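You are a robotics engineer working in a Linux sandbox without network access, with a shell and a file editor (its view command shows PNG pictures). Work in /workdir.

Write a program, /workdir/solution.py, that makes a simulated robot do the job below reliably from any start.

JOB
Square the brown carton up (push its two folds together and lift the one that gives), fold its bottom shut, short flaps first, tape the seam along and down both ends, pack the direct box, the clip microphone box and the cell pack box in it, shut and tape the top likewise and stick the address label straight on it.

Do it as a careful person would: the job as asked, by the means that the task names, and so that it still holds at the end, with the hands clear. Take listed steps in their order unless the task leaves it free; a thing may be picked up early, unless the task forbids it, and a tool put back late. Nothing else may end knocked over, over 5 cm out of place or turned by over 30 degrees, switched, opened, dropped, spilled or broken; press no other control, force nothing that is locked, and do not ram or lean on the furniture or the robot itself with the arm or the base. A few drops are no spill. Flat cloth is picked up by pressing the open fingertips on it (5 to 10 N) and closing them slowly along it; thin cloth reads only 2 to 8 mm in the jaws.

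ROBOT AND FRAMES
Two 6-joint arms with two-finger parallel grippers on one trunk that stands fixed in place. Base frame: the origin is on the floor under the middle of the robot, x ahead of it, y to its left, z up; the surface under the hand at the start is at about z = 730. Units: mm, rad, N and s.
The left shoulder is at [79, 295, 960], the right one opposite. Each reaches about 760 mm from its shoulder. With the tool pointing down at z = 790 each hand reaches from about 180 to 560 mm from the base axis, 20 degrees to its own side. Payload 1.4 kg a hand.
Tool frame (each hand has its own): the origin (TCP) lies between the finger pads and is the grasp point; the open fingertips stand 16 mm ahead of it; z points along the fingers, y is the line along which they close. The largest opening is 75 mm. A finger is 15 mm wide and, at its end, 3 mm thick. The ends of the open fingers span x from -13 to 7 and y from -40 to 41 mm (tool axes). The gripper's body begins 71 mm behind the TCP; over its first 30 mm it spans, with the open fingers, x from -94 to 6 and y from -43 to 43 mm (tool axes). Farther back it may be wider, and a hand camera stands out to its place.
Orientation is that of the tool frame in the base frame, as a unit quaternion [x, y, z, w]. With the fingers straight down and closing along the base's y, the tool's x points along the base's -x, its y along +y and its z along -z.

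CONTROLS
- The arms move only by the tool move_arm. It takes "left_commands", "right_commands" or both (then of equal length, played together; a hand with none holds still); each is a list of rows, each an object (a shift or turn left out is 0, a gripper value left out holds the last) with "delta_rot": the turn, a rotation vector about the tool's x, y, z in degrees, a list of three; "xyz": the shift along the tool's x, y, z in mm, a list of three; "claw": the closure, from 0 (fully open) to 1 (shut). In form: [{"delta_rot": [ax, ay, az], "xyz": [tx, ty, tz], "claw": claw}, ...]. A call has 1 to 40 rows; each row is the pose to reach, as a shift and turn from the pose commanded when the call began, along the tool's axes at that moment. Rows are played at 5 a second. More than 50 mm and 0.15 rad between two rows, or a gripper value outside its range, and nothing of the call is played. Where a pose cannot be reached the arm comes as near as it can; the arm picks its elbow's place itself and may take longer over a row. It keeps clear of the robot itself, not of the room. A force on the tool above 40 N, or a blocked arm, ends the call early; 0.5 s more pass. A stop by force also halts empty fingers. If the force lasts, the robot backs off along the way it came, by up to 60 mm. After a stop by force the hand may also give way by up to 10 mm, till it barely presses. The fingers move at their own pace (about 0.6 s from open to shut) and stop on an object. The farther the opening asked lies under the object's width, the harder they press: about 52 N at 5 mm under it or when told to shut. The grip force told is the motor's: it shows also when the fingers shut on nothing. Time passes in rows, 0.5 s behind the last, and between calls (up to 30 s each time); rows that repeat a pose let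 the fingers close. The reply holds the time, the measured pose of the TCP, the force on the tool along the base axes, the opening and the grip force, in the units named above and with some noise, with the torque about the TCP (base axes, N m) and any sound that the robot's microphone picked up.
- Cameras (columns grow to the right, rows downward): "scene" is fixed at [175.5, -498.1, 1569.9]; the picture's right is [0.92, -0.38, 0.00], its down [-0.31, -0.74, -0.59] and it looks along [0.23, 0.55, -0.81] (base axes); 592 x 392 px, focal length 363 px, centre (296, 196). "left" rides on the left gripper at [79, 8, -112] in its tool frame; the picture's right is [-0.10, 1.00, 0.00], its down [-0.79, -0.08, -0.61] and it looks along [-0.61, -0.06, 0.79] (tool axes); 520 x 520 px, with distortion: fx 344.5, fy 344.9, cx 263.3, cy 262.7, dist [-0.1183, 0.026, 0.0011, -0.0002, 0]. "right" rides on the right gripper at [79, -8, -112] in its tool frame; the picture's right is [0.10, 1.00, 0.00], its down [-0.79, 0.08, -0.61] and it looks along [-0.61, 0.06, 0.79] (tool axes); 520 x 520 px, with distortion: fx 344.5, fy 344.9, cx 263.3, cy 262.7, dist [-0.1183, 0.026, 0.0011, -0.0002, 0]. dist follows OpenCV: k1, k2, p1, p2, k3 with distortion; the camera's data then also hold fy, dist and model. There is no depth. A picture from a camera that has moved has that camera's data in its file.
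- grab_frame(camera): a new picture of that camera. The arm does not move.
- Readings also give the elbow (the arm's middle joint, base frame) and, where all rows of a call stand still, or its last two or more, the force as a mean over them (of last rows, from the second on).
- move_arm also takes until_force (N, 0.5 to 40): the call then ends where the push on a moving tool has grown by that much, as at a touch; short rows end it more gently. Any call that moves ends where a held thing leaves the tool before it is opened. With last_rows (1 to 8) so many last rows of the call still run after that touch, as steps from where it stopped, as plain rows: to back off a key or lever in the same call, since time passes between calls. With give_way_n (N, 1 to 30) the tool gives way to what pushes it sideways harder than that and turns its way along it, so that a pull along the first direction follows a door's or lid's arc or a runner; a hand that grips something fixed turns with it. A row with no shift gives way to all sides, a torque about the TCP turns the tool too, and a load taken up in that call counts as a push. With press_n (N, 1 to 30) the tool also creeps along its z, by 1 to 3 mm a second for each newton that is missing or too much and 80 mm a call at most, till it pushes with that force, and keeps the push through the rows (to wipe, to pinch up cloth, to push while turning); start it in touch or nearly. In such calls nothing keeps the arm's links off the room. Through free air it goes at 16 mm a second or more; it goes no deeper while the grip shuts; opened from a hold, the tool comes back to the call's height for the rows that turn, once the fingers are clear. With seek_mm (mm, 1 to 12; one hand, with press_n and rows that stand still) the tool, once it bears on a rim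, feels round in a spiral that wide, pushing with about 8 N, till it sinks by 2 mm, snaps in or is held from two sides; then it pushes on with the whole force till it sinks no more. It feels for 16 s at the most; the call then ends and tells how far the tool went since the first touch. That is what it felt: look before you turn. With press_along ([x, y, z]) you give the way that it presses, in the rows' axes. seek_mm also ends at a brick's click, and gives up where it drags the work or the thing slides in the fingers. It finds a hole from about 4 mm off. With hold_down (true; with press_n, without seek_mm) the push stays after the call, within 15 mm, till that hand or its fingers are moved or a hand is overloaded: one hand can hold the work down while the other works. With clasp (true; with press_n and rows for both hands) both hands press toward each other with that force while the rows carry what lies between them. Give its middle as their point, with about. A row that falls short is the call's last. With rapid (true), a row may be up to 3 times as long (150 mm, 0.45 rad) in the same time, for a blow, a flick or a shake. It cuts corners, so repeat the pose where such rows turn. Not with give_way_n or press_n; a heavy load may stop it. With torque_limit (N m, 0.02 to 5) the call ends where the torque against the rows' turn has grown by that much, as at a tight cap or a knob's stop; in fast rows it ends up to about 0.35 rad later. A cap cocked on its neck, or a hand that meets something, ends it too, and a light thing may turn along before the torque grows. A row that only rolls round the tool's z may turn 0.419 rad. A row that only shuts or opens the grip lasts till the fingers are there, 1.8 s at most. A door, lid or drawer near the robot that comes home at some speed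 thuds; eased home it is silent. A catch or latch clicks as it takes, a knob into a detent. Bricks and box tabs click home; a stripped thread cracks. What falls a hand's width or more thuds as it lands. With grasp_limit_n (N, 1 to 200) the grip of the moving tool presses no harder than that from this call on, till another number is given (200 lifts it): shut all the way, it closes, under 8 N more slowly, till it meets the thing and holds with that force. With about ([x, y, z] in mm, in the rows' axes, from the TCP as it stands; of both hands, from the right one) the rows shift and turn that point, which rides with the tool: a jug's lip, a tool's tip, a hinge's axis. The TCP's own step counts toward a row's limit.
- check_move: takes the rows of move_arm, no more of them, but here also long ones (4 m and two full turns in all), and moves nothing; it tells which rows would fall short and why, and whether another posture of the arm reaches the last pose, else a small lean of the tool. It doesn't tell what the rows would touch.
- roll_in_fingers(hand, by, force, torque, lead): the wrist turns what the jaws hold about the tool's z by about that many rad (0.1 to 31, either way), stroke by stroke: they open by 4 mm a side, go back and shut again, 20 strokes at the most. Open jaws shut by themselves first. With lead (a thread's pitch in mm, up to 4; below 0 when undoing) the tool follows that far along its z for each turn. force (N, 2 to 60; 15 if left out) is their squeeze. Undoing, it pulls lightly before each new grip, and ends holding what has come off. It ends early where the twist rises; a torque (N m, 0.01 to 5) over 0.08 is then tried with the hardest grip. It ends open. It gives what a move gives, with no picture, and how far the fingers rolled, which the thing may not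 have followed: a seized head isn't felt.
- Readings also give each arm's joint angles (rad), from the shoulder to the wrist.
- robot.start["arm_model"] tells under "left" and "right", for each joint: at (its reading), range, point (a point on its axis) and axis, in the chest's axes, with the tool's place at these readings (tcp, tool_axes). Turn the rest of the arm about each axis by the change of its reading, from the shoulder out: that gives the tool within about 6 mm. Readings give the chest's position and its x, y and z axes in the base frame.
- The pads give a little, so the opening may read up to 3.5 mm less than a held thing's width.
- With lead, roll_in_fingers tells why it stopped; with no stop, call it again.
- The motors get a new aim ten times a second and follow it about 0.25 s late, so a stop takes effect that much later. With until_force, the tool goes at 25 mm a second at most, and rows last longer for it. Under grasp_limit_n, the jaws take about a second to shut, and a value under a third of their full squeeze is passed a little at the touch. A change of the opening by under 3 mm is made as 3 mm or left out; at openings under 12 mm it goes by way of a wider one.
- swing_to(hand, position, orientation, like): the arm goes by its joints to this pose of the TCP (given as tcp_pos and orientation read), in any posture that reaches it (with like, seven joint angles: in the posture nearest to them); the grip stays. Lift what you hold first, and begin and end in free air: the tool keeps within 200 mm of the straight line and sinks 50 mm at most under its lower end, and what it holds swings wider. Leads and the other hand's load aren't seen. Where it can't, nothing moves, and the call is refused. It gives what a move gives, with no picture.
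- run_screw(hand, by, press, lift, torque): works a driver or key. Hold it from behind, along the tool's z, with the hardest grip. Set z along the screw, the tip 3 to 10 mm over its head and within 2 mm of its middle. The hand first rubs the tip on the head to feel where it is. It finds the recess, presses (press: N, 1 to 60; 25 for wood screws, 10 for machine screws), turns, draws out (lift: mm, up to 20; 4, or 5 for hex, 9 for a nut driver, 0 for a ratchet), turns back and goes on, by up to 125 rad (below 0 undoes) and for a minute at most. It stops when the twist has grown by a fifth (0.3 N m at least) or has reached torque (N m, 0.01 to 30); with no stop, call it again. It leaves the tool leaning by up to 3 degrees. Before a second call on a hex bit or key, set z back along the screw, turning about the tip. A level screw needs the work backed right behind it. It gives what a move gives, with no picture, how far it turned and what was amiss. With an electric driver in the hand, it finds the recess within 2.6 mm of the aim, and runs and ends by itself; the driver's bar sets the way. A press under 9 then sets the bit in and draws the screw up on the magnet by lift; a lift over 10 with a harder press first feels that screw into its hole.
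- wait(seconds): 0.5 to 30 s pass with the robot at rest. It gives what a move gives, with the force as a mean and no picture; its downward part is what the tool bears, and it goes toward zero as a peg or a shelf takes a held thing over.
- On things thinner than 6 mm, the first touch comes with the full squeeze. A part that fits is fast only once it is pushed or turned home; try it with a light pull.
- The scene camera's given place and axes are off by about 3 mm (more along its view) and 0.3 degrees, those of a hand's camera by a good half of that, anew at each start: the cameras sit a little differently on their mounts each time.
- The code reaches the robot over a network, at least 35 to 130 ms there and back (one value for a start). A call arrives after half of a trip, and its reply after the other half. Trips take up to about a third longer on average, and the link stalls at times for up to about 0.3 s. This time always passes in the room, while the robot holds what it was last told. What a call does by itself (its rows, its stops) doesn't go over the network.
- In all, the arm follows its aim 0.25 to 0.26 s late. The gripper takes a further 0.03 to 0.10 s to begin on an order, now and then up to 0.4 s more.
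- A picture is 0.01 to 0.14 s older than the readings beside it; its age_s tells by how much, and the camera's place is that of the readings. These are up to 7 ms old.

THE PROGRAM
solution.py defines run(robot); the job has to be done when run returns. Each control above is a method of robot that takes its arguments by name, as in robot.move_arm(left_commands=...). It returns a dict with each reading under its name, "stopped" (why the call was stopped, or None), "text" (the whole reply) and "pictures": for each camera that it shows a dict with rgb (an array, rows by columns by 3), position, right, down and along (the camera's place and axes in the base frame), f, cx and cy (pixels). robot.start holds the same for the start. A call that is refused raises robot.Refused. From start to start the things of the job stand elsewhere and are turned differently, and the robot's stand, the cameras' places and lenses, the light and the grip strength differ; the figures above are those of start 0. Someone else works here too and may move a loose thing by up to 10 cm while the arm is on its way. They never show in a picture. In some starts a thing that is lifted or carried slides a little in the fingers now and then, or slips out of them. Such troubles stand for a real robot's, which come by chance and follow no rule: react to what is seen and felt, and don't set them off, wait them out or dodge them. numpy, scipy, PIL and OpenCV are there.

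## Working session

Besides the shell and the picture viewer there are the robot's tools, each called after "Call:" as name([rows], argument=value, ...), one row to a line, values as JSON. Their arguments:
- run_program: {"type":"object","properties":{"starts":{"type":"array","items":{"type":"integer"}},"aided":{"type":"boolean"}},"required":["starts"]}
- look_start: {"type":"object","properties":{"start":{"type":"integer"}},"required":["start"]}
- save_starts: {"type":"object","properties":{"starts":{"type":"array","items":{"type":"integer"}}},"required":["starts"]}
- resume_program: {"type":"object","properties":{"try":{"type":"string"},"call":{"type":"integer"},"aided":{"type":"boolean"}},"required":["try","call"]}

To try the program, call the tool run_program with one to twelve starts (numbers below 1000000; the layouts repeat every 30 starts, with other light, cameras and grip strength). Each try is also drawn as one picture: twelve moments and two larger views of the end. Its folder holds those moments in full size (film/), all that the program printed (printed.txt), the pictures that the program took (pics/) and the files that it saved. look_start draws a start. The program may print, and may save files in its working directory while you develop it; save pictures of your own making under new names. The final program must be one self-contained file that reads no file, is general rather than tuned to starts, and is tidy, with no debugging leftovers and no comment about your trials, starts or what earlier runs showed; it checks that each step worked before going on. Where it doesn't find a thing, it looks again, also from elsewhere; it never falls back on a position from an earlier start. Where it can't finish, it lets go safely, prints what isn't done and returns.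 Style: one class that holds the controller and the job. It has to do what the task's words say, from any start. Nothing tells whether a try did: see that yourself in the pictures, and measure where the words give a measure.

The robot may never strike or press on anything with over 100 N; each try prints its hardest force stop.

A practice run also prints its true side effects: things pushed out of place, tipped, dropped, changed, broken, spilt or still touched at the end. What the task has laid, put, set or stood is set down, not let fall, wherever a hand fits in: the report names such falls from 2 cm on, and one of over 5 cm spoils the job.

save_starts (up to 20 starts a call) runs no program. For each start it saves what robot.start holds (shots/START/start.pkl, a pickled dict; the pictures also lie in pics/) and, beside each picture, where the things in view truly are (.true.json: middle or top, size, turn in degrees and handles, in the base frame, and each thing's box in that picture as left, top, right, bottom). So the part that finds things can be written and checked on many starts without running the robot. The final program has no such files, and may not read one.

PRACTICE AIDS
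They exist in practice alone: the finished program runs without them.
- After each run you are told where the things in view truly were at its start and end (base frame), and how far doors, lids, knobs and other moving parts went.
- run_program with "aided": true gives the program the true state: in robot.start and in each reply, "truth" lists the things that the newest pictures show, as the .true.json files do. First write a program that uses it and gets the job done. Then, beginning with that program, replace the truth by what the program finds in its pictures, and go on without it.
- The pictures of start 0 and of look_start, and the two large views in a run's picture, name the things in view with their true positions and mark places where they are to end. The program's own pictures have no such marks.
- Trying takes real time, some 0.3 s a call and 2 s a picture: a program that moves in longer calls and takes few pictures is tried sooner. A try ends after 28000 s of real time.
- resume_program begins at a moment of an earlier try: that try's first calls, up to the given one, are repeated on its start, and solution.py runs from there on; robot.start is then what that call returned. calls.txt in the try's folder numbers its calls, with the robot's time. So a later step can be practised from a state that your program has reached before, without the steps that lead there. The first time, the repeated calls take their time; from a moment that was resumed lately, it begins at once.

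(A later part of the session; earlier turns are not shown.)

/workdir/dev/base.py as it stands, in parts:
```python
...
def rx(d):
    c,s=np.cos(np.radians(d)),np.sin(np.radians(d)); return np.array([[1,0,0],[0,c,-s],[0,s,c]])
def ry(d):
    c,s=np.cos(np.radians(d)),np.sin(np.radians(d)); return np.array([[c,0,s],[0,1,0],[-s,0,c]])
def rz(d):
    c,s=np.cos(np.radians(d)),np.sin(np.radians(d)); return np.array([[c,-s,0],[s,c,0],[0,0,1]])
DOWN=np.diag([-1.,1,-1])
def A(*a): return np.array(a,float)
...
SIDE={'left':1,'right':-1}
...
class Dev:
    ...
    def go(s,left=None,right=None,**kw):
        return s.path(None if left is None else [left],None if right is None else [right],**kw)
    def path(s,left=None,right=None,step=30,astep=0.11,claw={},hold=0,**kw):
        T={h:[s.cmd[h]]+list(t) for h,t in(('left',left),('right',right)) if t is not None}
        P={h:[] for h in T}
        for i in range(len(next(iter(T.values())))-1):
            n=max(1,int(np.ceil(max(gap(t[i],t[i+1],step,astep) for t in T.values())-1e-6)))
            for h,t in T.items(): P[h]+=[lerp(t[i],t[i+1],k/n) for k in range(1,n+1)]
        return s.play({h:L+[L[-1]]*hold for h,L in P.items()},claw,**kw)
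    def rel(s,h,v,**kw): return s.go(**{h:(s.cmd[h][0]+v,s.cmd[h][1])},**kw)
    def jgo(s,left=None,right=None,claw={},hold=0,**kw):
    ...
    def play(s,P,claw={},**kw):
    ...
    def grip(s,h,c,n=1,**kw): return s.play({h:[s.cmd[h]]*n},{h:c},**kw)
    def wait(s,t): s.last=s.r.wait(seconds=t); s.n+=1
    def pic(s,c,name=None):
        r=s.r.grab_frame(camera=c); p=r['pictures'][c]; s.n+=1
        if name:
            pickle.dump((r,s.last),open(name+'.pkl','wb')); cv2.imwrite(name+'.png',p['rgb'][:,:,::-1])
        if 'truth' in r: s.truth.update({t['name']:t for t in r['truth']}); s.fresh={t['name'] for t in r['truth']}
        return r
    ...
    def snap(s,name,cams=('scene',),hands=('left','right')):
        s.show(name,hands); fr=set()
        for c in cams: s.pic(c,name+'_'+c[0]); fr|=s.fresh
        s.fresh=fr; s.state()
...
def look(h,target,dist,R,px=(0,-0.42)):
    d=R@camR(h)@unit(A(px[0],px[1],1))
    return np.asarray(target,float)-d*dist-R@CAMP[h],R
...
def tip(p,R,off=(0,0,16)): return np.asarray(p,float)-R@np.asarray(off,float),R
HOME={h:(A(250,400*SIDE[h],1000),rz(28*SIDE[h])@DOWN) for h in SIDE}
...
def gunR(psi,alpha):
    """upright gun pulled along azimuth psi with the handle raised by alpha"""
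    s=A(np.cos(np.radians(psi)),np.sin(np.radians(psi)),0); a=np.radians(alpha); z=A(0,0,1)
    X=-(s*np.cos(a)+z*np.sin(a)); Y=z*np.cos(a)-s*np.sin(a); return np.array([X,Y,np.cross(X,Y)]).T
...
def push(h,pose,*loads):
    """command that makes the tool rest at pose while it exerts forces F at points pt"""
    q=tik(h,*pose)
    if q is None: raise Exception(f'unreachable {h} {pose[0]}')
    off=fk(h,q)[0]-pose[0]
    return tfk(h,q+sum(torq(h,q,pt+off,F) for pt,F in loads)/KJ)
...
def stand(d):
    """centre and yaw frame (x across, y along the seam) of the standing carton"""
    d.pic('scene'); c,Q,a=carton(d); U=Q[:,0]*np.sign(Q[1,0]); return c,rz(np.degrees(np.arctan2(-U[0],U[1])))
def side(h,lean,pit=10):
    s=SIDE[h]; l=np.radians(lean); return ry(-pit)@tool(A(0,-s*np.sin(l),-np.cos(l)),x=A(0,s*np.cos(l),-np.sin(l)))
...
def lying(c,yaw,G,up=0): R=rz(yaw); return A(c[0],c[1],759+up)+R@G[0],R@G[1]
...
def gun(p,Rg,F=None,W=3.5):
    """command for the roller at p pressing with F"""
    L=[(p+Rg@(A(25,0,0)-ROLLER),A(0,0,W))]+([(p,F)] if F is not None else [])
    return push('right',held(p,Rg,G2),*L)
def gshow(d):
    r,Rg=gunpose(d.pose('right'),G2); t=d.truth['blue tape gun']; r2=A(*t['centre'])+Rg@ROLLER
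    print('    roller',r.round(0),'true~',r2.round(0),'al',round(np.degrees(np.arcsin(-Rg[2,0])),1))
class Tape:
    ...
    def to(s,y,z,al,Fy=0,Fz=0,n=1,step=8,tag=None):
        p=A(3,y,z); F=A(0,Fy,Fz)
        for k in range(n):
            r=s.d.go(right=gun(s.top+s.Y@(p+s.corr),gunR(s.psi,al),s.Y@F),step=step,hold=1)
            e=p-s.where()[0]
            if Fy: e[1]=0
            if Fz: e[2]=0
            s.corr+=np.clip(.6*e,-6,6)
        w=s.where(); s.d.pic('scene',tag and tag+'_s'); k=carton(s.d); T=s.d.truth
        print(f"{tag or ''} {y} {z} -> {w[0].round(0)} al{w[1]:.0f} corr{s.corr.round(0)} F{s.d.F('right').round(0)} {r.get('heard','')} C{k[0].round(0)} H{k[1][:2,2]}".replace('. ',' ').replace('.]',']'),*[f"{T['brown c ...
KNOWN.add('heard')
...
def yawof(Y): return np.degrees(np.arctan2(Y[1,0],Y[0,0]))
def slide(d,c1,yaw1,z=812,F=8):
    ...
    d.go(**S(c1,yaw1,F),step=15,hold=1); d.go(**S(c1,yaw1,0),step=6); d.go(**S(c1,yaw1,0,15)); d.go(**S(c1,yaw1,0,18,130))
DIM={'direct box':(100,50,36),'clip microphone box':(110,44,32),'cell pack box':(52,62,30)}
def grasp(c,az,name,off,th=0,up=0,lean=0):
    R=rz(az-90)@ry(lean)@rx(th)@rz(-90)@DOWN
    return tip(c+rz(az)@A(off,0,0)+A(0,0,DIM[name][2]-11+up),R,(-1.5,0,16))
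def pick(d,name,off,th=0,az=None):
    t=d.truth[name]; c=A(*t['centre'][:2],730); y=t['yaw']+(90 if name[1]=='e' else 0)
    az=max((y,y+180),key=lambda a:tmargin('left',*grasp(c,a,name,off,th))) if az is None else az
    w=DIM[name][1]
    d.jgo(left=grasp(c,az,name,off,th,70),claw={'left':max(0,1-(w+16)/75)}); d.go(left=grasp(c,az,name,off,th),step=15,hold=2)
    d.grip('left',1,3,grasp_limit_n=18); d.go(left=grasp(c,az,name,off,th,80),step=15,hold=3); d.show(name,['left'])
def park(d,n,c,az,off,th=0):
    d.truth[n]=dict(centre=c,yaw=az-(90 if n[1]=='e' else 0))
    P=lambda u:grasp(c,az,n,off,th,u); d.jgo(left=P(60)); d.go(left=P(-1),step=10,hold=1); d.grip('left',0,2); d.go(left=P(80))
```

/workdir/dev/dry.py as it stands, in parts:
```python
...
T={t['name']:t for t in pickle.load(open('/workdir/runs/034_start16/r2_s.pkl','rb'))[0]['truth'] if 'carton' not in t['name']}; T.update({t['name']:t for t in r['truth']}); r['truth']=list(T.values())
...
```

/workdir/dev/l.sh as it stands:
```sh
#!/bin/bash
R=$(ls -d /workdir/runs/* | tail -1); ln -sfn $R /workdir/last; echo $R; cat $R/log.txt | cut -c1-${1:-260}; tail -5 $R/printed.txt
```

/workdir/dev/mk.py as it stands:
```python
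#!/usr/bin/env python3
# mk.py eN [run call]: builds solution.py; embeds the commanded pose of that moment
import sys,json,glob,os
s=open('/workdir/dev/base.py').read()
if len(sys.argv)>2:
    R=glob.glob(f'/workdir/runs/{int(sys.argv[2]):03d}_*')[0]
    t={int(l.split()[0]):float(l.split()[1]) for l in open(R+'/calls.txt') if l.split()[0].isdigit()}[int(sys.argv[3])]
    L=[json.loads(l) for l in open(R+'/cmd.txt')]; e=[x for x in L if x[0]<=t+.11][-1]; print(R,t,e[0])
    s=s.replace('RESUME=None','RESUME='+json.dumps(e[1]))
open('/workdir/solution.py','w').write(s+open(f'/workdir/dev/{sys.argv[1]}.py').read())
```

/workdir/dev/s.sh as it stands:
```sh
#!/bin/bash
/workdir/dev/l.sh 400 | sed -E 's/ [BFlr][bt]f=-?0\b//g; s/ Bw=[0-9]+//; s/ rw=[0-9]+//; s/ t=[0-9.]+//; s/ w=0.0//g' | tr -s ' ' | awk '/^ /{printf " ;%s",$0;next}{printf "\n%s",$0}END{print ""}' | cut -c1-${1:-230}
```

```bash
cd /workdir && sed -i "s/'cell pack box':(52,62,30)/'cell pack box':(62,52,30)/; s/y=t\['yaw'\]+(90 if name\[1\]=='e' else 0)/y=t['yaw']/; s/yaw=az-(90 if n\[1\]=='e' else 0)/yaw=az/" dev/base.py && cat > dev/e34.py <<'E'
def put(d,name,c,az,off,th=0,lean=0):
    w=DIM[name][1]; G=lambda u,l=lean:grasp(c,az,name,off,th,u,l)
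    p,R=G(0,0); hi=(A(p[0],p[1],955),rx(-th-8)@R); d.jgo(left=(A(380,250,955),hi[1])); d.go(left=hi,hold=1); d.go(left=G(95,lean/2))
    d.go(left=G(14),step=15,hold=2); d.go(left=G(6),step=5,hold=1)
    d.grip('left',1-(w+6)/75,3); d.snap(name[:2]+'2',('scene',),['left']); print(d.truth[name]['centre'],d.truth[name]['yaw']); return G
def up(d):
    p,R=d.cmd['left']; d.go(left=(A(p[0],p[1],870),R)); d.go(left=(A(p[0],p[1],945),rx(-10)@rz(-90)@DOWN)); d.jgo(left=(A(380,250,945),rx(-10)@rz(-90)@DOWN))
def run(robot):
    d=Dev(robot); d.pic('scene'); d.pic('left'); c,Y=stand(d); az=90+yawof(Y); f=A(c[0],c[1],738)
    d.truth.setdefault('direct box',dict(centre=[476,301,748],yaw=141)); d.truth.setdefault('clip microphone box',dict(centre=[330,330,748],yaw=100))
    n='direct box'; pick(d,n,22); G=put(d,n,f+Y@A(-7,-3,0),az,22)
    def N(x,z,lean): return tip(f+Y@A(x,-3,z),Y@ry(lean)@rx(-3)@rz(-90)@DOWN,(-1.5,0,16))
    d.go(left=G(30)); d.grip('left',1,2); d.go(left=N(28,52,-10)); d.go(left=N(28,25,-10),step=10); d.go(left=N(-17,25,6),step=10,hold=1); d.snap('n',('scene',),['left']); print(d.truth[n]['centre'],d.truth[n]['yaw'])
    d.go(left=N(0,50,0)); up(d)
    c,Y=stand(d); az=90+yawof(Y); f=A(c[0],c[1],738)
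    n='clip microphone box'; pick(d,n,36); G=put(d,n,f+Y@A(18,-37,0),az,36,0,-8); d.go(left=G(40)); up(d)
    c,Y=stand(d); az=90+yawof(Y); f=A(c[0],c[1],738)
    n='cell pack box'; pick(d,n,-12,0); G=put(d,n,f+Y@A(16,60,0),az,-12,0,-9); up(d)
    d.jgo(left=HOME['left']); d.snap('e')
    for n in DIM: print(d.truth[n]['centre'],d.truth[n]['yaw'],d.truth[n].get('tilt'))
    c,Y=stand(d)
    def S(h,a,F=0,r=56,out=0):
        s=SIDE[h]; t=np.radians(a); al=A(0,-s*np.sin(t),np.cos(t)); n=A(0,s*np.cos(t),np.sin(t))
        p=c+Y@(A(0,s*102,47)+al*r+n*(2+out)); R=Y@side(h,np.interp(a,(0,90,135,160),(52,45,36,25)))
        return push(h,tip(p,R,(np.interp(a,(35,60),(-9,6)),0,16)),(p,-Y@n*F))
    d.jgo(**{h:S(h,0,0,130,75) for h in SIDE},claw={h:1 for h in SIDE}); d.go(**{h:S(h,0,0,35,65) for h in SIDE}); d.go(**{h:S(h,0,2,40,15) for h in SIDE},step=10); d.go(**{h:S(h,0,2) for h in SIDE},step=10,hold=1); d.snap('a')
    d.path(**{h:[S(h,b,min(5,2+b/4)) for b in np.linspace(0,145,20)[1:]] for h in SIDE},step=10,hold=2); d.snap('b')
    for k,w in enumerate((0,20,30)):
        if k: d.path(**{h:[S(h,b,5) for b in np.linspace(70,145,7)] for h in SIDE},step=10,hold=2); d.wait(w)
        d.path(**{h:[S(h,b,0) for b in np.linspace(145,55,7)[1:]] for h in SIDE},step=20); d.snap(f'g{k}',hands=())
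    d.go(**{h:(d.cmd[h][0]+A(0,SIDE[h]*50,65),d.cmd[h][1]) for h in SIDE})
    slide(d,A(445,-110,0),6,z=800); d.snap('f')
E
python3 dev/mk.py e34 60 368
```

```text
/workdir/runs/060_start16 530.2 530.1
```

Call:
resume_program(try="060_start16", call=368, aided=true)

```text
start 16: the program crashed; ended at 585 s after 41 calls; force stops 0; side effects: none; picture: runs/061_start16/film.png
truly, at the start (base frame, mm): brown carton middle [438.0, -86.0, 732.0], turned -90.0 degrees; direct box middle [439.0, 210.0, 748.0], turned 133.0 degrees; brown carton inside top [393.0, -86.0, 803.0], turned -90.0 degrees; clip microphone box middle [405.0, 83.0, 746.0], turned -1.0 degrees; cell pack box middle [526.0, 56.0, 745.0], turned -176.0 degrees; address label middle [621.0, 104.0, 805.0], turned -90.0 degrees; brown carton front bottom flap middle [352.0, -86.0, 732.0], turned to 0.0 degrees (shut 90.0, open 0.0); brown carton left bottom flap middle [356.0, -56.0, 738.0], turned to 0.0 degrees (shut 90.0, open 0.0); brown carton back bottom flap middle [352.0, -226.0, 741.0], turned to 0.0 degrees (shut 90.0, open 0.0); brown carton left wall middle [438.0, -56.0, 738.0], turned to 2.0 degrees (shut 90.0, open 0.0); brown carton back wall middle [438.0, -226.0, 741.0], turned to 178.0 degrees (shut 90.0, open 0.0); brown carton left top flap middle [520.0, -56.0, 738.0], turned to 0.0 degrees (shut 90.0, open 0.0); brown carton front top flap middle [524.0, -86.0, 732.0], turned to 0.0 degrees (shut 90.0, open 0.0); brown carton back top flap middle [524.0, -226.0, 741.0], turned to 0.0 degrees (shut 90.0, open 0.0); blue tape gun middle [462.0, -472.0, 759.0], turned 10.0 degrees; label feeder middle [659.0, 104.0, 767.0], turned -90.0 degrees
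truly, at the end (base frame, mm): brown carton middle [488.0, 37.0, 782.0], turned -91.0 degrees; direct box middle [473.0, 304.0, 748.0], turned 142.0 degrees; brown carton inside top [417.0, 38.0, 738.0], turned -91.0 degrees; clip microphone box middle [436.0, 2.0, 753.0], turned -91.0 degrees; cell pack box middle [553.0, 168.0, 745.0], turned 135.0 degrees; address label middle [621.0, 104.0, 805.0], turned -90.0 degrees; brown carton left top flap middle [418.0, 160.0, 858.0], turned to -36.4 degrees (shut 90.0, open 0.0); brown carton left wall middle [418.0, 139.0, 782.0], turned to 88.8 degrees (shut 90.0, open 0.0); brown carton back top flap middle [345.0, 37.0, 869.0], turned to 1.2 degrees (shut 90.0, open 0.0); brown carton front top flap middle [489.0, 37.0, 869.0], turned to -0.8 degrees (shut 90.0, open 0.0); brown carton left bottom flap middle [418.0, 103.0, 736.0], turned to 89.9 degrees (shut 90.0, open 0.0); blue tape gun middle [429.0, -411.0, 759.0], turned 60.0 degrees; brown carton back wall middle [345.0, 37.0, 782.0], turned to 91.2 degrees (shut 90.0, open 0.0); brown carton right top flap middle [415.0, -87.0, 858.0], turned to -37.1 degrees (shut 90.0, open 0.0); brown carton back bottom flap middle [380.0, 36.0, 732.0], turned to 90.2 degrees (shut 90.0, open 0.0); brown carton front bottom flap middle [453.0, 38.0, 732.0], turned to 90.1 degrees (shut 90.0, open 0.0)
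truly, parts that move: brown carton front bottom flap turns from 90 (shut) to 0 (open) degrees: 0 at the start, 0 to 90.2 on the way, 90.1 at the end; brown carton left bottom flap turns from 90 (shut) to 0 (open) degrees: 0 at the start, 0 to 89.9 on the way, 89.9 at the end; brown carton back bottom flap turns from 90 (shut) to 0 (open) degrees: 0 at the start, 0 to 90.3 on the way, 90.2 at the end; brown carton left wall turns from 90 (shut) to 0 (open) degrees: 2 at the start, 2 to 88.8 on the way, 88.8 at the end; brown carton back wall turns from 90 (shut) to 0 (open) degrees: 178 at the start, 91.2 to 178 on the way, 91.2 at the end; brown carton left top flap turns from 90 (shut) to 0 (open) degrees: 0 at the start, -73.3 to 0 on the way, -36.4 at the end; brown carton front top flap turns from 90 (shut) to 0 (open) degrees: 0 at the start, -0.8 to 0 on the way, -0.8 at the end; brown carton back top flap turns from 90 (shut) to 0 (open) degrees: 0 at the start, 0 to 1.2 on the way, 1.2 at the end
Traceback (most recent call last):
  File "solution.py", line 306, in run
    n='cell pack box'; pick(d,n,-12,0); G=put(d,n,f+Y@A(16,60,0),az,-12,0,-9); up(d)
                       ~~~~^^^^^^^^^^^
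  File "solution.py", line 284, in pick
    d.jgo(left=grasp(c,az,name,off,th,70),claw={'left':max(0,1-(w+16)/75)}); d.go(left=grasp(c,az,name,off,th),step=15,hold=2)
    ~~~~~^^^^^^^^^^^^^^^^^^^^^^^^^^^^^^^^^^^^^^^^^^^^^^^^^^^^^^^^^^^^^^^^^^
  File "solution.py", line 111, in jgo
    if tmargin(h,*t)<0: raise Exception(f'unreachable {h} {t[0]} {tik(h,*t)}')
                        ^^^^^^^^^^^^^^^^^^^^^^^^^^^^^^^^^^^^^^^^^^^^^^^^^^^^^^
Exception: unreachable left [545.58 175.42 835.  ] [0.22 0.79 1.29 1.01 1.59 2.57]
```

```bash
cd /workdir && dev/s.sh
```

```text
/workdir/runs/061_start16
STOP stopped in row 5 (left hand): the held thing left the tool; the commanded pose is now the 
direct box n=7 | l p=[458 316 833] e=[0 0 0] er=0.0 F=[ 1 -0 -2] w=41.0
di2 n=13 | l p=[410 58 786] e=[-0 -0 1] er=0.2 F=[-1 1 0] w=55.6 ; Bbf=90 Btf=1 Fbf=90 Ftf=-1 lbf=90 ltf=-36 lw=89 rbf=90 C[416 37 782.] U[ 0.02 1 -0 ] H[-0 0 1.]
[473.0, 304.0, 748.0] 142.0
n n=19 | l p=[401 36 780] e=[ 0 -1 1] er=0.2 F=[-3 2 0] ; Bbf=90 Btf=1 Fbf=90 Ftf=-1 lbf=90 lw=89 rbf=90 rtf=-37 C[417 37 782.] U[0.02 1 0 ] H[ 0 -0 1.]
[473.0, 304.0, 748.0] 142.0
clip microphone box n=29 | l p=[322 367 847] e=[-1 -0 -0] er=0.1 F=[ 0 -0 -2] w=43.0
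cl2 n=35 | l p=[432 37 781] e=[ 0 -1 0] er=0.3 F=[0 0 0] w=50.0 ; Bbf=90 Btf=1 Fbf=90 Ftf=-1 lbf=90 ltf=-36 lw=89 rbf=90 C[416 37 782.] U[ 0.02 1 -0 ] H[-0 0 1.]
[436.0, 2.0, 753.0] -91.0 ; ~~~~~^^^^^^^^^^^^^^^^^^^^^^^^^^^^^^^^^^^^^^^^^^^^^^^^^^^^^^^^^^^^^^^^^^ ; File "solution.py", line 111, in jgo ; if tmargin(h,*t)<0: raise Exception(f'unreachable {h} {t[0]} {tik(h,*t)}') ; ^^^^^^^^^^^^
Exception: unreachable left [545.58 175.42 835. ] [0.22 0.79 1.29 1.01 1.59 2.57]
```

```bash
cd /workdir && python3 - <<'E'
s=open('dev/e34.py').read()
s=s.replace("def run(robot):\n","_pick=pick\ndef pick(d,n,*a):\n    for k in range(3):\n        _pick(d,n,*a)\n        if d.last['left_width']>20 and not d.last['stopped']: return\n        d.grip('left',0,2); d.rel('left',A(0,0,60)); d.pic('left')\ndef run(robot):\n")
s=s.replace("    d.truth.setdefault('direct","    pick(d,'cell pack box',0,-20,135); park(d,'cell pack box',A(400,420,730),135,0,-20); d.pic('left')\n    d.truth.setdefault('direct")
open('dev/e34.py','w').write(s)
E
python3 dev/mk.py e34 60 368
```

```text
/workdir/runs/060_start16 530.2 530.1
```

Call:
resume_program(try="060_start16", call=368, aided=true)

```text
start 16: the program crashed; ended at 587 s after 39 calls; force stops 0; side effects: post mic is still touched; picture: runs/062_start16/film.png
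truly, at the start (base frame, mm): brown carton middle [438.0, -86.0, 732.0], turned -90.0 degrees; direct box middle [439.0, 210.0, 748.0], turned 133.0 degrees; brown carton inside top [393.0, -86.0, 803.0], turned -90.0 degrees; clip microphone box middle [405.0, 83.0, 746.0], turned -1.0 degrees; cell pack box middle [526.0, 56.0, 745.0], turned -176.0 degrees; address label middle [621.0, 104.0, 805.0], turned -90.0 degrees; brown carton front bottom flap middle [352.0, -86.0, 732.0], turned to 0.0 degrees (shut 90.0, open 0.0); brown carton left bottom flap middle [356.0, -56.0, 738.0], turned to 0.0 degrees (shut 90.0, open 0.0); brown carton back bottom flap middle [352.0, -226.0, 741.0], turned to 0.0 degrees (shut 90.0, open 0.0); brown carton left wall middle [438.0, -56.0, 738.0], turned to 2.0 degrees (shut 90.0, open 0.0); brown carton back wall middle [438.0, -226.0, 741.0], turned to 178.0 degrees (shut 90.0, open 0.0); brown carton left top flap middle [520.0, -56.0, 738.0], turned to 0.0 degrees (shut 90.0, open 0.0); brown carton front top flap middle [524.0, -86.0, 732.0], turned to 0.0 degrees (shut 90.0, open 0.0); brown carton back top flap middle [524.0, -226.0, 741.0], turned to 0.0 degrees (shut 90.0, open 0.0); blue tape gun middle [462.0, -472.0, 759.0], turned 10.0 degrees; label feeder middle [659.0, 104.0, 767.0], turned -90.0 degrees
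truly, at the end (base frame, mm): brown carton middle [489.0, -6.0, 782.0], turned -97.0 degrees; direct box middle [377.0, 42.0, 755.0], turned 83.0 degrees; brown carton inside top [418.0, 3.0, 738.0], turned -97.0 degrees; clip microphone box middle [373.0, 209.0, 940.0], turned -98.0 degrees; cell pack box middle [399.0, 420.0, 745.0], turned 135.0 degrees; address label middle [621.0, 104.0, 805.0], turned -90.0 degrees; brown carton left top flap middle [432.0, 125.0, 857.0], turned to -38.9 degrees (shut 90.0, open 0.0); brown carton left wall middle [430.0, 103.0, 782.0], turned to 88.8 degrees (shut 90.0, open 0.0); brown carton back top flap middle [345.0, 10.0, 869.0], turned to -1.2 degrees (shut 90.0, open 0.0); blue tape gun middle [429.0, -411.0, 759.0], turned 60.0 degrees; brown carton right top flap middle [403.0, -120.0, 858.0], turned to -36.7 degrees (shut 90.0, open 0.0); brown carton left bottom flap middle [426.0, 68.0, 736.0], turned to 89.9 degrees (shut 90.0, open 0.0); brown carton front top flap middle [489.0, -6.0, 869.0], turned to -0.8 degrees (shut 90.0, open 0.0); brown carton back wall middle [346.0, 10.0, 782.0], turned to 91.2 degrees (shut 90.0, open 0.0); brown carton right wall middle [405.0, -99.0, 782.0], turned to 88.8 degrees (shut 90.0, open 0.0); brown carton back bottom flap middle [381.0, 5.0, 732.0], turned to 90.2 degrees (shut 90.0, open 0.0)
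truly, parts that move: brown carton front bottom flap turns from 90 (shut) to 0 (open) degrees: 0 at the start, 0 to 90.1 on the way, 90.1 at the end; brown carton left bottom flap turns from 90 (shut) to 0 (open) degrees: 0 at the start, 0 to 89.9 on the way, 89.9 at the end; brown carton back bottom flap turns from 90 (shut) to 0 (open) degrees: 0 at the start, 0 to 90.2 on the way, 90.2 at the end; brown carton left wall turns from 90 (shut) to 0 (open) degrees: 2 at the start, 2 to 88.8 on the way, 88.8 at the end; brown carton back wall turns from 90 (shut) to 0 (open) degrees: 178 at the start, 91.2 to 178 on the way, 91.2 at the end; brown carton left top flap turns from 90 (shut) to 0 (open) degrees: 0 at the start, -72 to 0 on the way, -38.9 at the end; brown carton front top flap turns from 90 (shut) to 0 (open) degrees: 0 at the start, -0.8 to 0 on the way, -0.8 at the end; brown carton back top flap turns from 90 (shut) to 0 (open) degrees: 0 at the start, -1.2 to 1.2 on the way, -1.2 at the end
Traceback (most recent call last):
  File "solution.py", line 311, in run
    n='clip microphone box'; pick(d,n,36); G=put(d,n,f+Y@A(18,-37,0),az,36,0,-8); d.go(left=G(40)); up(d)
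                                             ~~~^^^^^^^^^^^^^^^^^^^^^^^^^^^^^^^^
  File "solution.py", line 291, in put
    p,R=G(0,0); hi=(A(p[0],p[1],955),rx(-th-8)@R); d.jgo(left=(A(380,250,955),hi[1])); d.go(left=hi,hold=1); d.go(left=G(95,lean/2))
                                                                                       ~~~~^^^^^^^^^^^^^^^^
  File "solution.py", line 99, in go
    return s.path(None if left is None else [left],None if right is None else [right],**kw)
           ~~~~~~^^^^^^^^^^^^^^^^^^^^^^^^^^^^^^^^^^^^^^^^^^^^^^^^^^^^^^^^^^^^^^^^^^^^^^^^^^
  File "solution.py", line 106, in path
    return s.play({h:L+[L[-1]]*hold for h,L in P.items()},claw,**kw)
           ~~~~~~^^^^^^^^^^^^^^^^^^^^^^^^^^^^^^^^^^^^^^^^^^^^^^^^^^^
  File "solution.py", line 123, in play
    if tmargin(h,p,R)<0.0: raise Exception(f'unreachable {h} {p} {tik(h,p,R)}')
                           ^^^^^^^^^^^^^^^^^^^^^^^^^^^^^^^^^^^^^^^^^^^^^^^^^^^^
Exception: unreachable left [435.17   0.51 955.  ] [ 0.74  0.98  0.42  1.58  1.49 -0.96]
```

```bash
cd /workdir && dev/s.sh
```

```text
/workdir/runs/062_start16
cell pack box n=7 | l p=[545 174 839] e=[-3 1 -4] er=0.6 F=[-1 0 -3] w=51.8
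direct box n=16 | l p=[459 318 847] e=[-0 3 -4] er=0.4 F=[ 1 -0 -3] w=49.8
di2 n=22 | l p=[410 60 784] e=[ 0 2 -1] er=0.3 F=[ 2 -1 -0] w=55.9 ; Bbf=90 Btf=-1 Fbf=90 Ftf=-1 lbf=90 ltf=-39 lw=89 rbf=90 rtf=-37 C[418 1 782.] U[0.14 0.99 0 ] H[ 0 -0 1.]
[410.0, 42.0, 755.0] 88.0
n n=28 | l p=[406 36 780] e=[ 5 -1 1] er=1.2 F=[-1 1 1] w=0.7 ; Bbf=90 Btf=-1 Fbf=90 Ftf=-1 lbf=90 ltf=-39 lw=89 rbf=90 rtf=-37 C[418 2 782.] U[0.13 0.99 0 ] H[ 0 -0 1.]
[377.0, 42.0, 755.0] 83.0
clip microphone box n=38 | l p=[322 368 845] e=[-1 1 -2] er=0.2 F=[ 0 -0 -2] w=43.1 ; ~~~~~~^^^^^^^^^^^^^^^^^^^^^^^^^^^^^^^^^^^^^^^^^^^^^^^^^^^ ; File "solution.py", line 123, in play ; if tmargin(h,p,R)<0.0: raise Exception(f'unr
Exception: unreachable left [435.17 0.51 955. ] [ 0.74 0.98 0.42 1.58 1.49 -0.96]
```

```bash
cd /workdir && python3 - <<'E'
s=open('dev/e34.py').read()
a=s.index("    d=Dev(robot)"); b=s.index("    c,Y=stand(d); az=90+yawof(Y); f=A(c[0],c[1],738)\n    n='clip")
s=s[:a]+"    d=Dev(robot); d.jgo(left=(A(380,300,960),DOWN)); d.pic('left'); slide(d,A(405,55,0),0,z=800); d.jgo(right=(A(330,-340,990),DOWN),left=(A(380,300,960),DOWN))\n    d.truth['cell pack box']=dict(centre=[399,420,748],yaw=135); d.truth['clip microphone box']=dict(centre=[330,330,748],yaw=100)\n"+s[b:]
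s=s.replace("rx(-th-8)@R","rx(-th-12)@R")
open('dev/e34.py','w').write(s)
E
awk '$1>=397' runs/062_start16/calls.txt | head -5; python3 dev/mk.py e34 62 399
```

```text
397 572.2 s grab_frame
398 573.0 s move_arm
399 574.1 s move_arm
400 575.3 s move_arm
401 577.0 s move_arm
/workdir/runs/062_start16 574.1 574.1
```

Call:
resume_program(try="062_start16", call=399, aided=true)

```text
start 16: the program ran to its end; ended at 738 s after 74 calls; force stops 0; side effects: none; picture: runs/063_start16/film.png
truly, at the start (base frame, mm): brown carton middle [438.0, -86.0, 732.0], turned -90.0 degrees; direct box middle [439.0, 210.0, 748.0], turned 133.0 degrees; brown carton inside top [393.0, -86.0, 803.0], turned -90.0 degrees; clip microphone box middle [405.0, 83.0, 746.0], turned -1.0 degrees; cell pack box middle [526.0, 56.0, 745.0], turned -176.0 degrees; address label middle [621.0, 104.0, 805.0], turned -90.0 degrees; brown carton front bottom flap middle [352.0, -86.0, 732.0], turned to 0.0 degrees (shut 90.0, open 0.0); brown carton left bottom flap middle [356.0, -56.0, 738.0], turned to 0.0 degrees (shut 90.0, open 0.0); brown carton back bottom flap middle [352.0, -226.0, 741.0], turned to 0.0 degrees (shut 90.0, open 0.0); brown carton left wall middle [438.0, -56.0, 738.0], turned to 2.0 degrees (shut 90.0, open 0.0); brown carton back wall middle [438.0, -226.0, 741.0], turned to 178.0 degrees (shut 90.0, open 0.0); brown carton left top flap middle [520.0, -56.0, 738.0], turned to 0.0 degrees (shut 90.0, open 0.0); brown carton front top flap middle [524.0, -86.0, 732.0], turned to 0.0 degrees (shut 90.0, open 0.0); brown carton back top flap middle [524.0, -226.0, 741.0], turned to 0.0 degrees (shut 90.0, open 0.0); blue tape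 gun middle [462.0, -472.0, 759.0], turned 10.0 degrees; label feeder middle [659.0, 104.0, 767.0], turned -90.0 degrees
truly, at the end (base frame, mm): brown carton middle [519.0, -100.0, 782.0], turned -86.0 degrees; direct box middle [399.0, -67.0, 755.0], turned 94.0 degrees; clip microphone box middle [469.0, -138.0, 753.0], turned -86.0 degrees; cell pack box middle [462.0, -44.0, 752.0], turned 94.0 degrees; address label middle [621.0, 104.0, 805.0], turned -90.0 degrees; brown carton back top flap middle [375.0, -113.0, 869.0], turned to -1.1 degrees (shut 90.0, open 0.0); brown carton left top flap middle [443.0, -40.0, 832.0], turned to 85.2 degrees (shut 90.0, open 0.0); brown carton right top flap middle [451.0, -172.0, 830.0], turned to 88.9 degrees (shut 90.0, open 0.0); brown carton right wall middle [454.0, -208.0, 782.0], turned to 88.7 degrees (shut 90.0, open 0.0); brown carton left wall middle [440.0, -5.0, 782.0], turned to 88.7 degrees (shut 90.0, open 0.0); brown carton back wall middle [376.0, -113.0, 782.0], turned to 91.3 degrees (shut 90.0, open 0.0); brown carton front top flap middle [519.0, -100.0, 869.0], turned to -0.8 degrees (shut 90.0, open 0.0); brown carton right bottom flap middle [451.0, -172.0, 735.0], turned to 89.7 degrees (shut 90.0, open 0.0); brown carton back bottom flap middle [411.0, -110.0, 732.0], turned to 90.0 degrees (shut 90.0, open 0.0); blue tape gun middle [429.0, -411.0, 759.0], turned 60.0 degrees; brown carton front bottom flap middle [483.0, -102.0, 732.0], turned to 90.0 degrees (shut 90.0, open 0.0)
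truly, parts that move: brown carton front bottom flap turns from 90 (shut) to 0 (open) degrees: 0 at the start, 0 to 90.1 on the way, 90 at the end; brown carton left bottom flap turns from 90 (shut) to 0 (open) degrees: 0 at the start, 0 to 89.9 on the way, 89.7 at the end; brown carton back bottom flap turns from 90 (shut) to 0 (open) degrees: 0 at the start, 0 to 90.2 on the way, 90 at the end; brown carton left wall turns from 90 (shut) to 0 (open) degrees: 2 at the start, 2 to 88.8 on the way, 88.7 at the end; brown carton back wall turns from 90 (shut) to 0 (open) degrees: 178 at the start, 91.2 to 178 on the way, 91.3 at the end; brown carton left top flap turns from 90 (shut) to 0 (open) degrees: 0 at the start, -104.5 to 140.9 on the way, 85.2 at the end; brown carton front top flap turns from 90 (shut) to 0 (open) degrees: 0 at the start, -0.8 to 0 on the way, -0.8 at the end; brown carton back top flap turns from 90 (shut) to 0 (open) degrees: 0 at the start, -1.5 to 1.4 on the way, -1.1 at the end
```

```bash
cd /workdir && dev/s.sh
```

```text
/workdir/runs/063_start16
clip microphone box n=17 | l p=[323 368 845] e=[-0 1 -2] er=0.1 F=[ 0 0 -1] w=43.0
cl2 n=23 | l p=[431 56 781] e=[-0 2 0] er=0.4 F=[0 0 0] w=50.0 ; Bbf=90 Btf=-1 Fbf=90 Ftf=-1 lbf=90 ltf=-54 lw=89 rbf=90 rtf=-42 C[416 52 782.] U[-0.06 1 0 ] H[0 0 1.]
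[437.0, 21.0, 753.0] -86.0
cell pack box n=33 | l p=[408 413 844] e=[ 2 0 -1] er=0.2 F=[ 1 0 -3] w=51.8
ce2 n=39 | l p=[427 103 778] e=[ 1 0 -1] er=0.1 F=[ 1 -0 -0] w=57.8 ; Bbf=90 Btf=-1 Fbf=90 Ftf=-1 lbf=90 ltf=-53 lw=89 rbf=90 rtf=-42 C[415 52 782.] U[-0.07 1 0 ] H[0 0 1.]
[430.0, 115.0, 752.0] 94.0
e n=44 | l p=[ 251 400 1000] e=[1 0 0] er=0.2 F=[ 0 0 -0] w=57.8 | r p=[ 329 -341 991] e=[-1 -1 1] er=0.5 F=[-0 0 -0] w=74.8 ; Btf=-1 Ftf=-1 lbf=90 ltf=-53 lw=89 rbf=90 rtf=-42 C[415 52 782.] U[-0.07 1 0 ] H[0 0 1.]
[367.0, 92.0, 755.0] 94.0 0
[437.0, 21.0, 753.0] -86.0 0
[430.0, 115.0, 752.0] 94.0 0
a n=50 | l p=[405 175 886] e=[-1 4 -4] er=1.3 F=[ 1 -0 -1] | r p=[423 -69 887] e=[ 1 -3 -3] er=1.5 F=[ 1 -3 -1] ; Bbf=90 Btf=-1 Ftf=-1 lbf=90 ltf=-9 lw=89 rbf=90 rtf=2 C[415 48 782.] U[-0.06 1 0 ] H[0 0 1.]
b n=52 | l p=[405 121 803] e=[ 8 -19 10] er=6.1 F=[-2 -4 6] | r p=[413 -26 798] e=[ 3 12 7] er=3.4 F=[-1 2 4] ; Bbf=90 Btf=-1 Fbf=90 Ftf=-1 lbf=90 ltf=141 lw=89 rbf=90 rtf=146 C[416 48 782.] U[-0.06 1 0 ] H[0 0 1.]
g0 n=54 ; Bbf=90 Btf=-1 Ftf=-1 lbf=90 ltf=76 lw=89 rbf=90 rtf=78 C[415 48 782.] U[-0.06 1 0 ] H[0 0 1.]
g1 n=58 ; Bbf=90 Btf=-1 Ftf=-1 lbf=90 ltf=85 lw=89 rbf=90 rtf=89 C[415 48 782.] U[-0.06 1 0 ] H[0 0 1.]
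g2 n=62 ; Bbf=90 Btf=-1 Ftf=-1 lbf=90 ltf=85 lw=89 rbf=90 rtf=89 C[415 48 782.] U[-0.06 1 0 ] H[0 0 1.]
f n=73 | l p=[362 -14 950] e=[ 2 -1 -2] er=0.3 F=[ 0 -1 -2] w=74.8 | r p=[ 381 -222 950] e=[-1 -0 -1] er=0.2 F=[ 0 -0 -1] w=75.0 ; Bbf=90 Btf=-1 Ftf=-1 lbf=90 ltf=85 lw=89 rbf=90 rtf=89 C[ 447 -106 782.] U[-0.07 1 0 ] H[0 0 1.]
```

```bash
cd /workdir; cat > dev/e35.py <<'E'
def run(robot):
    d=Dev(robot); d.jgo(left=(A(400,200,960),side('left',52,8)),right=(A(400,-330,960),side('right',52,8)),claw={'left':1,'right':1}); c,Y=stand(d)
    def Lg(h,a,F=0,r=56,out=0,up=0):
        s=SIDE[h]; t=np.radians(a); al=A(-s*np.sin(t),0,np.cos(t)); n=A(s*np.cos(t),0,np.sin(t))
        p=c+Y@(A(s*72,s*4,51+up)+al*r+n*(2+out+5*np.cos(t))); R=Y@side(h,52,8)
        return push(h,tip(p,R,(6*np.sin(t),0,16)),(p,-Y@n*F))
    d.go(**{h:Lg(h,0,0,56,28,50) for h in SIDE}); d.go(**{h:Lg(h,0,0,56,18) for h in SIDE}); d.go(**{h:Lg(h,0,0,56,2) for h in SIDE},step=8,hold=1)
    d.path(**{h:[Lg(h,b,min(6,1+b/4)) for b in np.linspace(0,95,14)[1:]] for h in SIDE},step=10,hold=2); d.snap('a'); d.wait(15)
    d.go(**{h:tip(c+Y@A(SIDE[h]*28,SIDE[h]*15,110),side(h,52,8)) for h in SIDE},step=10)
    d.go(**{h:tip(c+Y@A(0,SIDE[h]*110,125),side(h,52,8)) for h in SIDE}); d.snap('b',hands=())
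    d.jgo(right=(A(400,-400,950),DOWN)); d.pic('right'); t=d.truth['blue tape gun']; c2=A(*t['centre']); y2=t['yaw']
    W=lambda P,cc,y:push('right',P,(A(cc[0],cc[1],759)+rz(y)@A(25,0,0),A(0,0,3.5)))
    d.jgo(right=lying(c2,y2,G2,70),claw={'right':.1}); d.go(right=lying(c2,y2,G2,-3),step=15,hold=1); d.grip('right',1,3,grasp_limit_n=200); d.go(right=W(lying(c2,y2,G2,120),c2,y2),step=15); d.pic('right','g_r')
    c,Y=stand(d)
    def H(a,F=0,r=52,up=0):
        t=np.radians(a); p=c+Y@A(0,80,51+r*np.cos(t)+2*np.sin(t)+up); w=2*(72-r*np.sin(t))
        return push('left',tip(p,Y@side('left',45,0),(6,0,16)),(p,A(0,0,-F))),1-w/75
    d.go(left=H(48,0,52,25)[0],claw={'left':H(48)[1]})
    S=[H(a,np.interp(a,(45,90),(0,10))) for a in np.linspace(45,90,10)]
    d.play({'left':[s[0] for s in S]+[S[-1][0]]*2},{'left':[s[1] for s in S]+[S[-1][1]]*2}); d.snap('c')
    psi=90+yawof(Y); t=Tape(d); t.top[2]=836
    d.jgo(right=gun(c+Y@A(0,-230,60),gunR(psi,70))); d.go(right=gun(c+Y@A(0,-140,4),gunR(psi,80)),hold=2); d.snap('d',('scene','right')); gshow(d)
    t.to(-122,-50,80); t.to(-116,-50,80,5); t.to(-116,-25,80,5); t.to(-116,-2,80,5,tag='e')
    t.to(-116,-2,80,1); t.to(-116,8,80); t.to(-106,20,80); t.to(-86,18,76,n=2)
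    t.to(-86,12,75,1,-2); t.to(-84,12,75,1,-5); t.to(-80,12,73,1,-7)
    for y in(-60,-40): t.to(y,12,70,1,-7)
    d.rel('left',A(0,15,50),step=8)
    d.rel('left',A(0,100,30)); R=rz(-55)@ry(-45)@rz(45)@DOWN; d.jgo(left=(A(380,380,1100),rz(0)@ry(-55)@DOWN))
    for y in(-10,20,50,75,88): t.to(y,12,np.interp(y,(-40,75),(70,3)),1,-7,tag='f')
    p=t.top+t.Y@A(10,-45,0)
    d.jgo(left=tip(p+A(60,120,240),rz(-25)@ry(-55)@rz(45)@DOWN),claw={'left':1})
    d.jgo(left=tip(p+A(10,0,60),R)); d.go(left=tip(p+A(0,0,8),R)); d.go(left=push('left',tip(p+A(0,0,2),R),(p,A(0,0,-12))),step=5,hold=1); d.snap('g',('scene','left'),hands=['left'])
    t.to(94,13,3,1); t.to(108,14,3,1); t.to(119,6,3); t.to(120,-12,3); t.to(116,-12,3,-2); t.to(116,-14,3,-5,tag='h')
    for z in(-25,-40,-55): t.to(116,z,3,-5,tag='i')
    t.to(119,-55,3,tag='j')
    d.go(left=tip(p+A(10,0,60),R)); d.jgo(left=tip(p+A(60,120,240),rz(-25)@ry(-55)@rz(45)@DOWN)); d.jgo(left=(A(330,420,1130),rz(15)@ry(-55)@DOWN))
    for y in(126,145,170,195,220): t.to(y,-55,np.interp(y,(120,170),(10,45)),tag=f'l{y}')
    d.rel('right',A(0,0,120)); d.jgo(right=gun(A(440,20,960),gunR(90,45))); d.jgo(right=gun(A(440,-330,950),gunR(90,60))); d.snap('m',hands=())
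    d.jgo(right=W(lying(c2,y2,G2,120),c2,y2)); d.go(right=W(lying(c2,y2,G2,10),c2,y2),step=15); d.go(right=lying(c2,y2,G2,-3),step=5,hold=1); d.grip('right',.1,3); d.go(right=lying(c2,y2,G2,120)); d.jgo(right=(A(300,-400,980),DOWN))
    d.jgo(left=look('left',t.c+A(0,104,30),240,side('left',25,15)),claw={'left':0}); d.snap('n',('left','scene'),hands=())
E
python3 dev/mk.py e35 63 473; cat dev/dry.py; python3 dev/dry.py runs/063_start16/f_s.pkl | tail -5
```

```text
/workdir/runs/063_start16 738.1 738.0
#!/usr/bin/env python3
# dry run of solution.py: ideal arms, frozen truth (from a pkl)
import sys,os,io,pickle,runpy,numpy as np,tempfile,contextlib,traceback
from scipy.spatial.transform import Rotation as Rot
r,l=pickle.load(open(sys.argv[1],'rb'))
T={t['name']:t for t in pickle.load(open('/workdir/runs/034_start16/r2_s.pkl','rb'))[0]['truth'] if 'carton' not in t['name']}; T.update({t['name']:t for t in r['truth']}); r['truth']=list(T.values())
if len(sys.argv)>2:
    sh=np.array([float(v) for v in sys.argv[2].split(',')])
    for t in r['truth']:
        if 'brown' in t['name']:
            for k in('centre','pivot'):
                if k in t: t[k]=list(t[k]+sh)
os.chdir(tempfile.mkdtemp())
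G=runpy.run_path('/workdir/solution.py')
class R:
    def __init__(s):
        s.start=dict(l); s.st=dict(l); s.n=0
        if G['RESUME']:
            for h in('left','right'):
                p,T=G['fk'](h,np.array(G['RESUME'][h])); s.st[h+'_tcp_pos']=p; s.st[h+'_orientation']=Rot.from_matrix(T).as_quat()
    def move_arm(s,**k):
        s.st=dict(s.st); s.st['stopped']=None
        for h in('left','right'):
            c=k.get(h+'_commands')
            if not c: continue
            p=np.array(s.st[h+'_tcp_pos'],float); T=Rot.from_quat(s.st[h+'_orientation'])
            a=np.zeros(3); b=Rot.identity()
            for row in c:
                a2=np.array(row['xyz']); b2=Rot.from_rotvec(np.radians(row['delta_rot']))
                assert np.linalg.norm(a2-a)<50 and (b.inv()*b2).magnitude()<.15,'row too long'
                a,b=a2,b2
            s.st[h+'_tcp_pos']=p+T.apply(a); s.st[h+'_orientation']=(T*b).as_quat()
        return s.st
    def wait(s,**k): return s.st
    def grab_frame(s,camera): return {'pictures':{camera:next(iter(r['pictures'].values()))},'truth':r.get('truth',[])}
o=io.StringIO()
try:
    with contextlib.redirect_stdout(o): G['run'](R())
    print('dry ok')
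except Exception as e:
    print(o.getvalue()[-400:]); tb=traceback.extract_tb(sys.exc_info()[2]); print([ (t.lineno,t.line[:110]) for t in tb[1:3]]); print('DRY FAIL',repr(e))

[(290, "d=Dev(robot); d.jgo(left=(A(400,200,960),side('left',52,8)),right=(A(400,-330,960),side('right',52,8)),claw={'"), (111, "if tmargin(h,*t)<0: raise Exception(f'unreachable {h} {t[0]} {tik(h,*t)}')")]
DRY FAIL Exception('unreachable right [ 400. -330.  960.] [-0.42  0.33  1.64  1.46  0.69 -2.22]')
```

```bash
cd /workdir && sed -i "s/right=(A(400,-330,960),side('right',52,8))/right=(A(400,-220,960),side('right',52,8))/; s/left=(A(400,200,960),side('left',52,8))/left=(A(460,60,960),side('left',52,8))/" dev/e35.py && python3 dev/mk.py e35 63 473; python3 dev/dry.py runs/063_start16/f_s.pkl | tail -2
```

```text
/workdir/runs/063_start16 738.1 738.0
[(301, "d.jgo(right=lying(c2,y2,G2,70),claw={'right':.1}); d.go(right=lying(c2,y2,G2,-3),step=15,hold=1); d.grip('righ"), (111, "if tmargin(h,*t)<0: raise Exception(f'unreachable {h} {t[0]} {tik(h,*t)}')")]
DRY FAIL Exception('unreachable right [ 423.59 -496.03  827.  ] [-0.6   0.48  1.84  0.74  1.55  2.38]')
```

```bash
cd /workdir && sed -i "s/t=d.truth\['blue tape gun'\]; c2=A(\*t\['centre'\]); y2=t\['yaw'\]/c2=A(429,-411,759); y2=60/" dev/e35.py && python3 dev/mk.py e35 63 473; python3 dev/dry.py runs/063_start16/f_s.pkl | tail -2
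```

```text
/workdir/runs/063_start16 738.1 738.0
[(311, "t.to(-122,-50,80); t.to(-116,-50,80,5); t.to(-116,-25,80,5); t.to(-116,-2,80,5,tag='e')"), (261, 'print(f"{tag or \'\'} {y} {z} -> {w[0].round(0)} al{w[1]:.0f} corr{s.corr.round(0)} F{s.d.F(\'right\').round(0)} {')]
DRY FAIL KeyError('brown carton front bottom flap')
```

```bash
cd /workdir && python3 - <<'E'
s=open('dev/base.py').read()
s=s.replace("""{T['brown carton '+f+' bottom flap']['now']:.0f}""","""{T.get('brown carton '+f+' top flap',{'now':-1})['now']:.0f}""")
open('dev/base.py','w').write(s)
E
python3 dev/mk.py e35 63 473; python3 dev/dry.py runs/063_start16/f_s.pkl | tail -2
```

```text
/workdir/runs/063_start16 738.1 738.0
dry ok
```

Call:
resume_program(try="063_start16", call=473, aided=true)

```text
start 16: the program ran to its end; ended at 895 s after 119 calls; force stops 0; side effects: none; picture: runs/064_start16/film.png
truly, at the start (base frame, mm): brown carton middle [438.0, -86.0, 732.0], turned -90.0 degrees; direct box middle [439.0, 210.0, 748.0], turned 133.0 degrees; brown carton inside top [393.0, -86.0, 803.0], turned -90.0 degrees; clip microphone box middle [405.0, 83.0, 746.0], turned -1.0 degrees; cell pack box middle [526.0, 56.0, 745.0], turned -176.0 degrees; address label middle [621.0, 104.0, 805.0], turned -90.0 degrees; brown carton front bottom flap middle [352.0, -86.0, 732.0], turned to 0.0 degrees (shut 90.0, open 0.0); brown carton left bottom flap middle [356.0, -56.0, 738.0], turned to 0.0 degrees (shut 90.0, open 0.0); brown carton back bottom flap middle [352.0, -226.0, 741.0], turned to 0.0 degrees (shut 90.0, open 0.0); brown carton left wall middle [438.0, -56.0, 738.0], turned to 2.0 degrees (shut 90.0, open 0.0); brown carton back wall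 middle [438.0, -226.0, 741.0], turned to 178.0 degrees (shut 90.0, open 0.0); brown carton left top flap middle [520.0, -56.0, 738.0], turned to 0.0 degrees (shut 90.0, open 0.0); brown carton front top flap middle [524.0, -86.0, 732.0], turned to 0.0 degrees (shut 90.0, open 0.0); brown carton back top flap middle [524.0, -226.0, 741.0], turned to 0.0 degrees (shut 90.0, open 0.0); blue tape gun middle [462.0, -472.0, 759.0], turned 10.0 degrees; label feeder middle [659.0, 104.0, 767.0], turned -90.0 degrees
truly, at the end (base frame, mm): brown carton middle [519.0, -99.0, 782.0], turned -86.0 degrees; address label middle [621.0, 104.0, 805.0], turned -90.0 degrees; brown carton left top flap middle [443.0, -40.0, 829.0], turned to 90.0 degrees (shut 90.0, open 0.0); brown carton left wall middle [439.0, -4.0, 782.0], turned to 88.8 degrees (shut 90.0, open 0.0); brown carton back top flap middle [412.0, -110.0, 833.0], turned to 90.1 degrees (shut 90.0, open 0.0); brown carton front top flap middle [483.0, -102.0, 833.0], turned to 90.4 degrees (shut 90.0, open 0.0); brown carton back wall middle [376.0, -113.0, 782.0], turned to 91.2 degrees (shut 90.0, open 0.0); brown carton right top flap middle [452.0, -172.0, 829.0], turned to 90.2 degrees (shut 90.0, open 0.0); blue tape gun middle [427.0, -412.0, 759.0], turned 60.0 degrees; brown carton right wall middle [455.0, -207.0, 782.0], turned to 88.8 degrees (shut 90.0, open 0.0); label feeder middle [659.0, 104.0, 767.0], turned -90.0 degrees
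truly, parts that move: brown carton front bottom flap turns from 90 (shut) to 0 (open) degrees: 0 at the start, 0 to 90.1 on the way, 90 at the end; brown carton left bottom flap turns from 90 (shut) to 0 (open) degrees: 0 at the start, 0 to 89.9 on the way, 89.7 at the end; brown carton back bottom flap turns from 90 (shut) to 0 (open) degrees: 0 at the start, 0 to 90.2 on the way, 90 at the end; brown carton left wall turns from 90 (shut) to 0 (open) degrees: 2 at the start, 2 to 88.8 on the way, 88.8 at the end; brown carton back wall turns from 90 (shut) to 0 (open) degrees: 178 at the start, 91.2 to 178 on the way, 91.2 at the end; brown carton left top flap turns from 90 (shut) to 0 (open) degrees: 0 at the start, -104.5 to 140.9 on the way, 90 at the end; brown carton front top flap turns from 90 (shut) to 0 (open) degrees: 0 at the start, -0.8 to 90.4 on the way, 90.4 at the end; brown carton back top flap turns from 90 (shut) to 0 (open) degrees: 0 at the start, -1.5 to 90.3 on the way, 90.1 at the end
```

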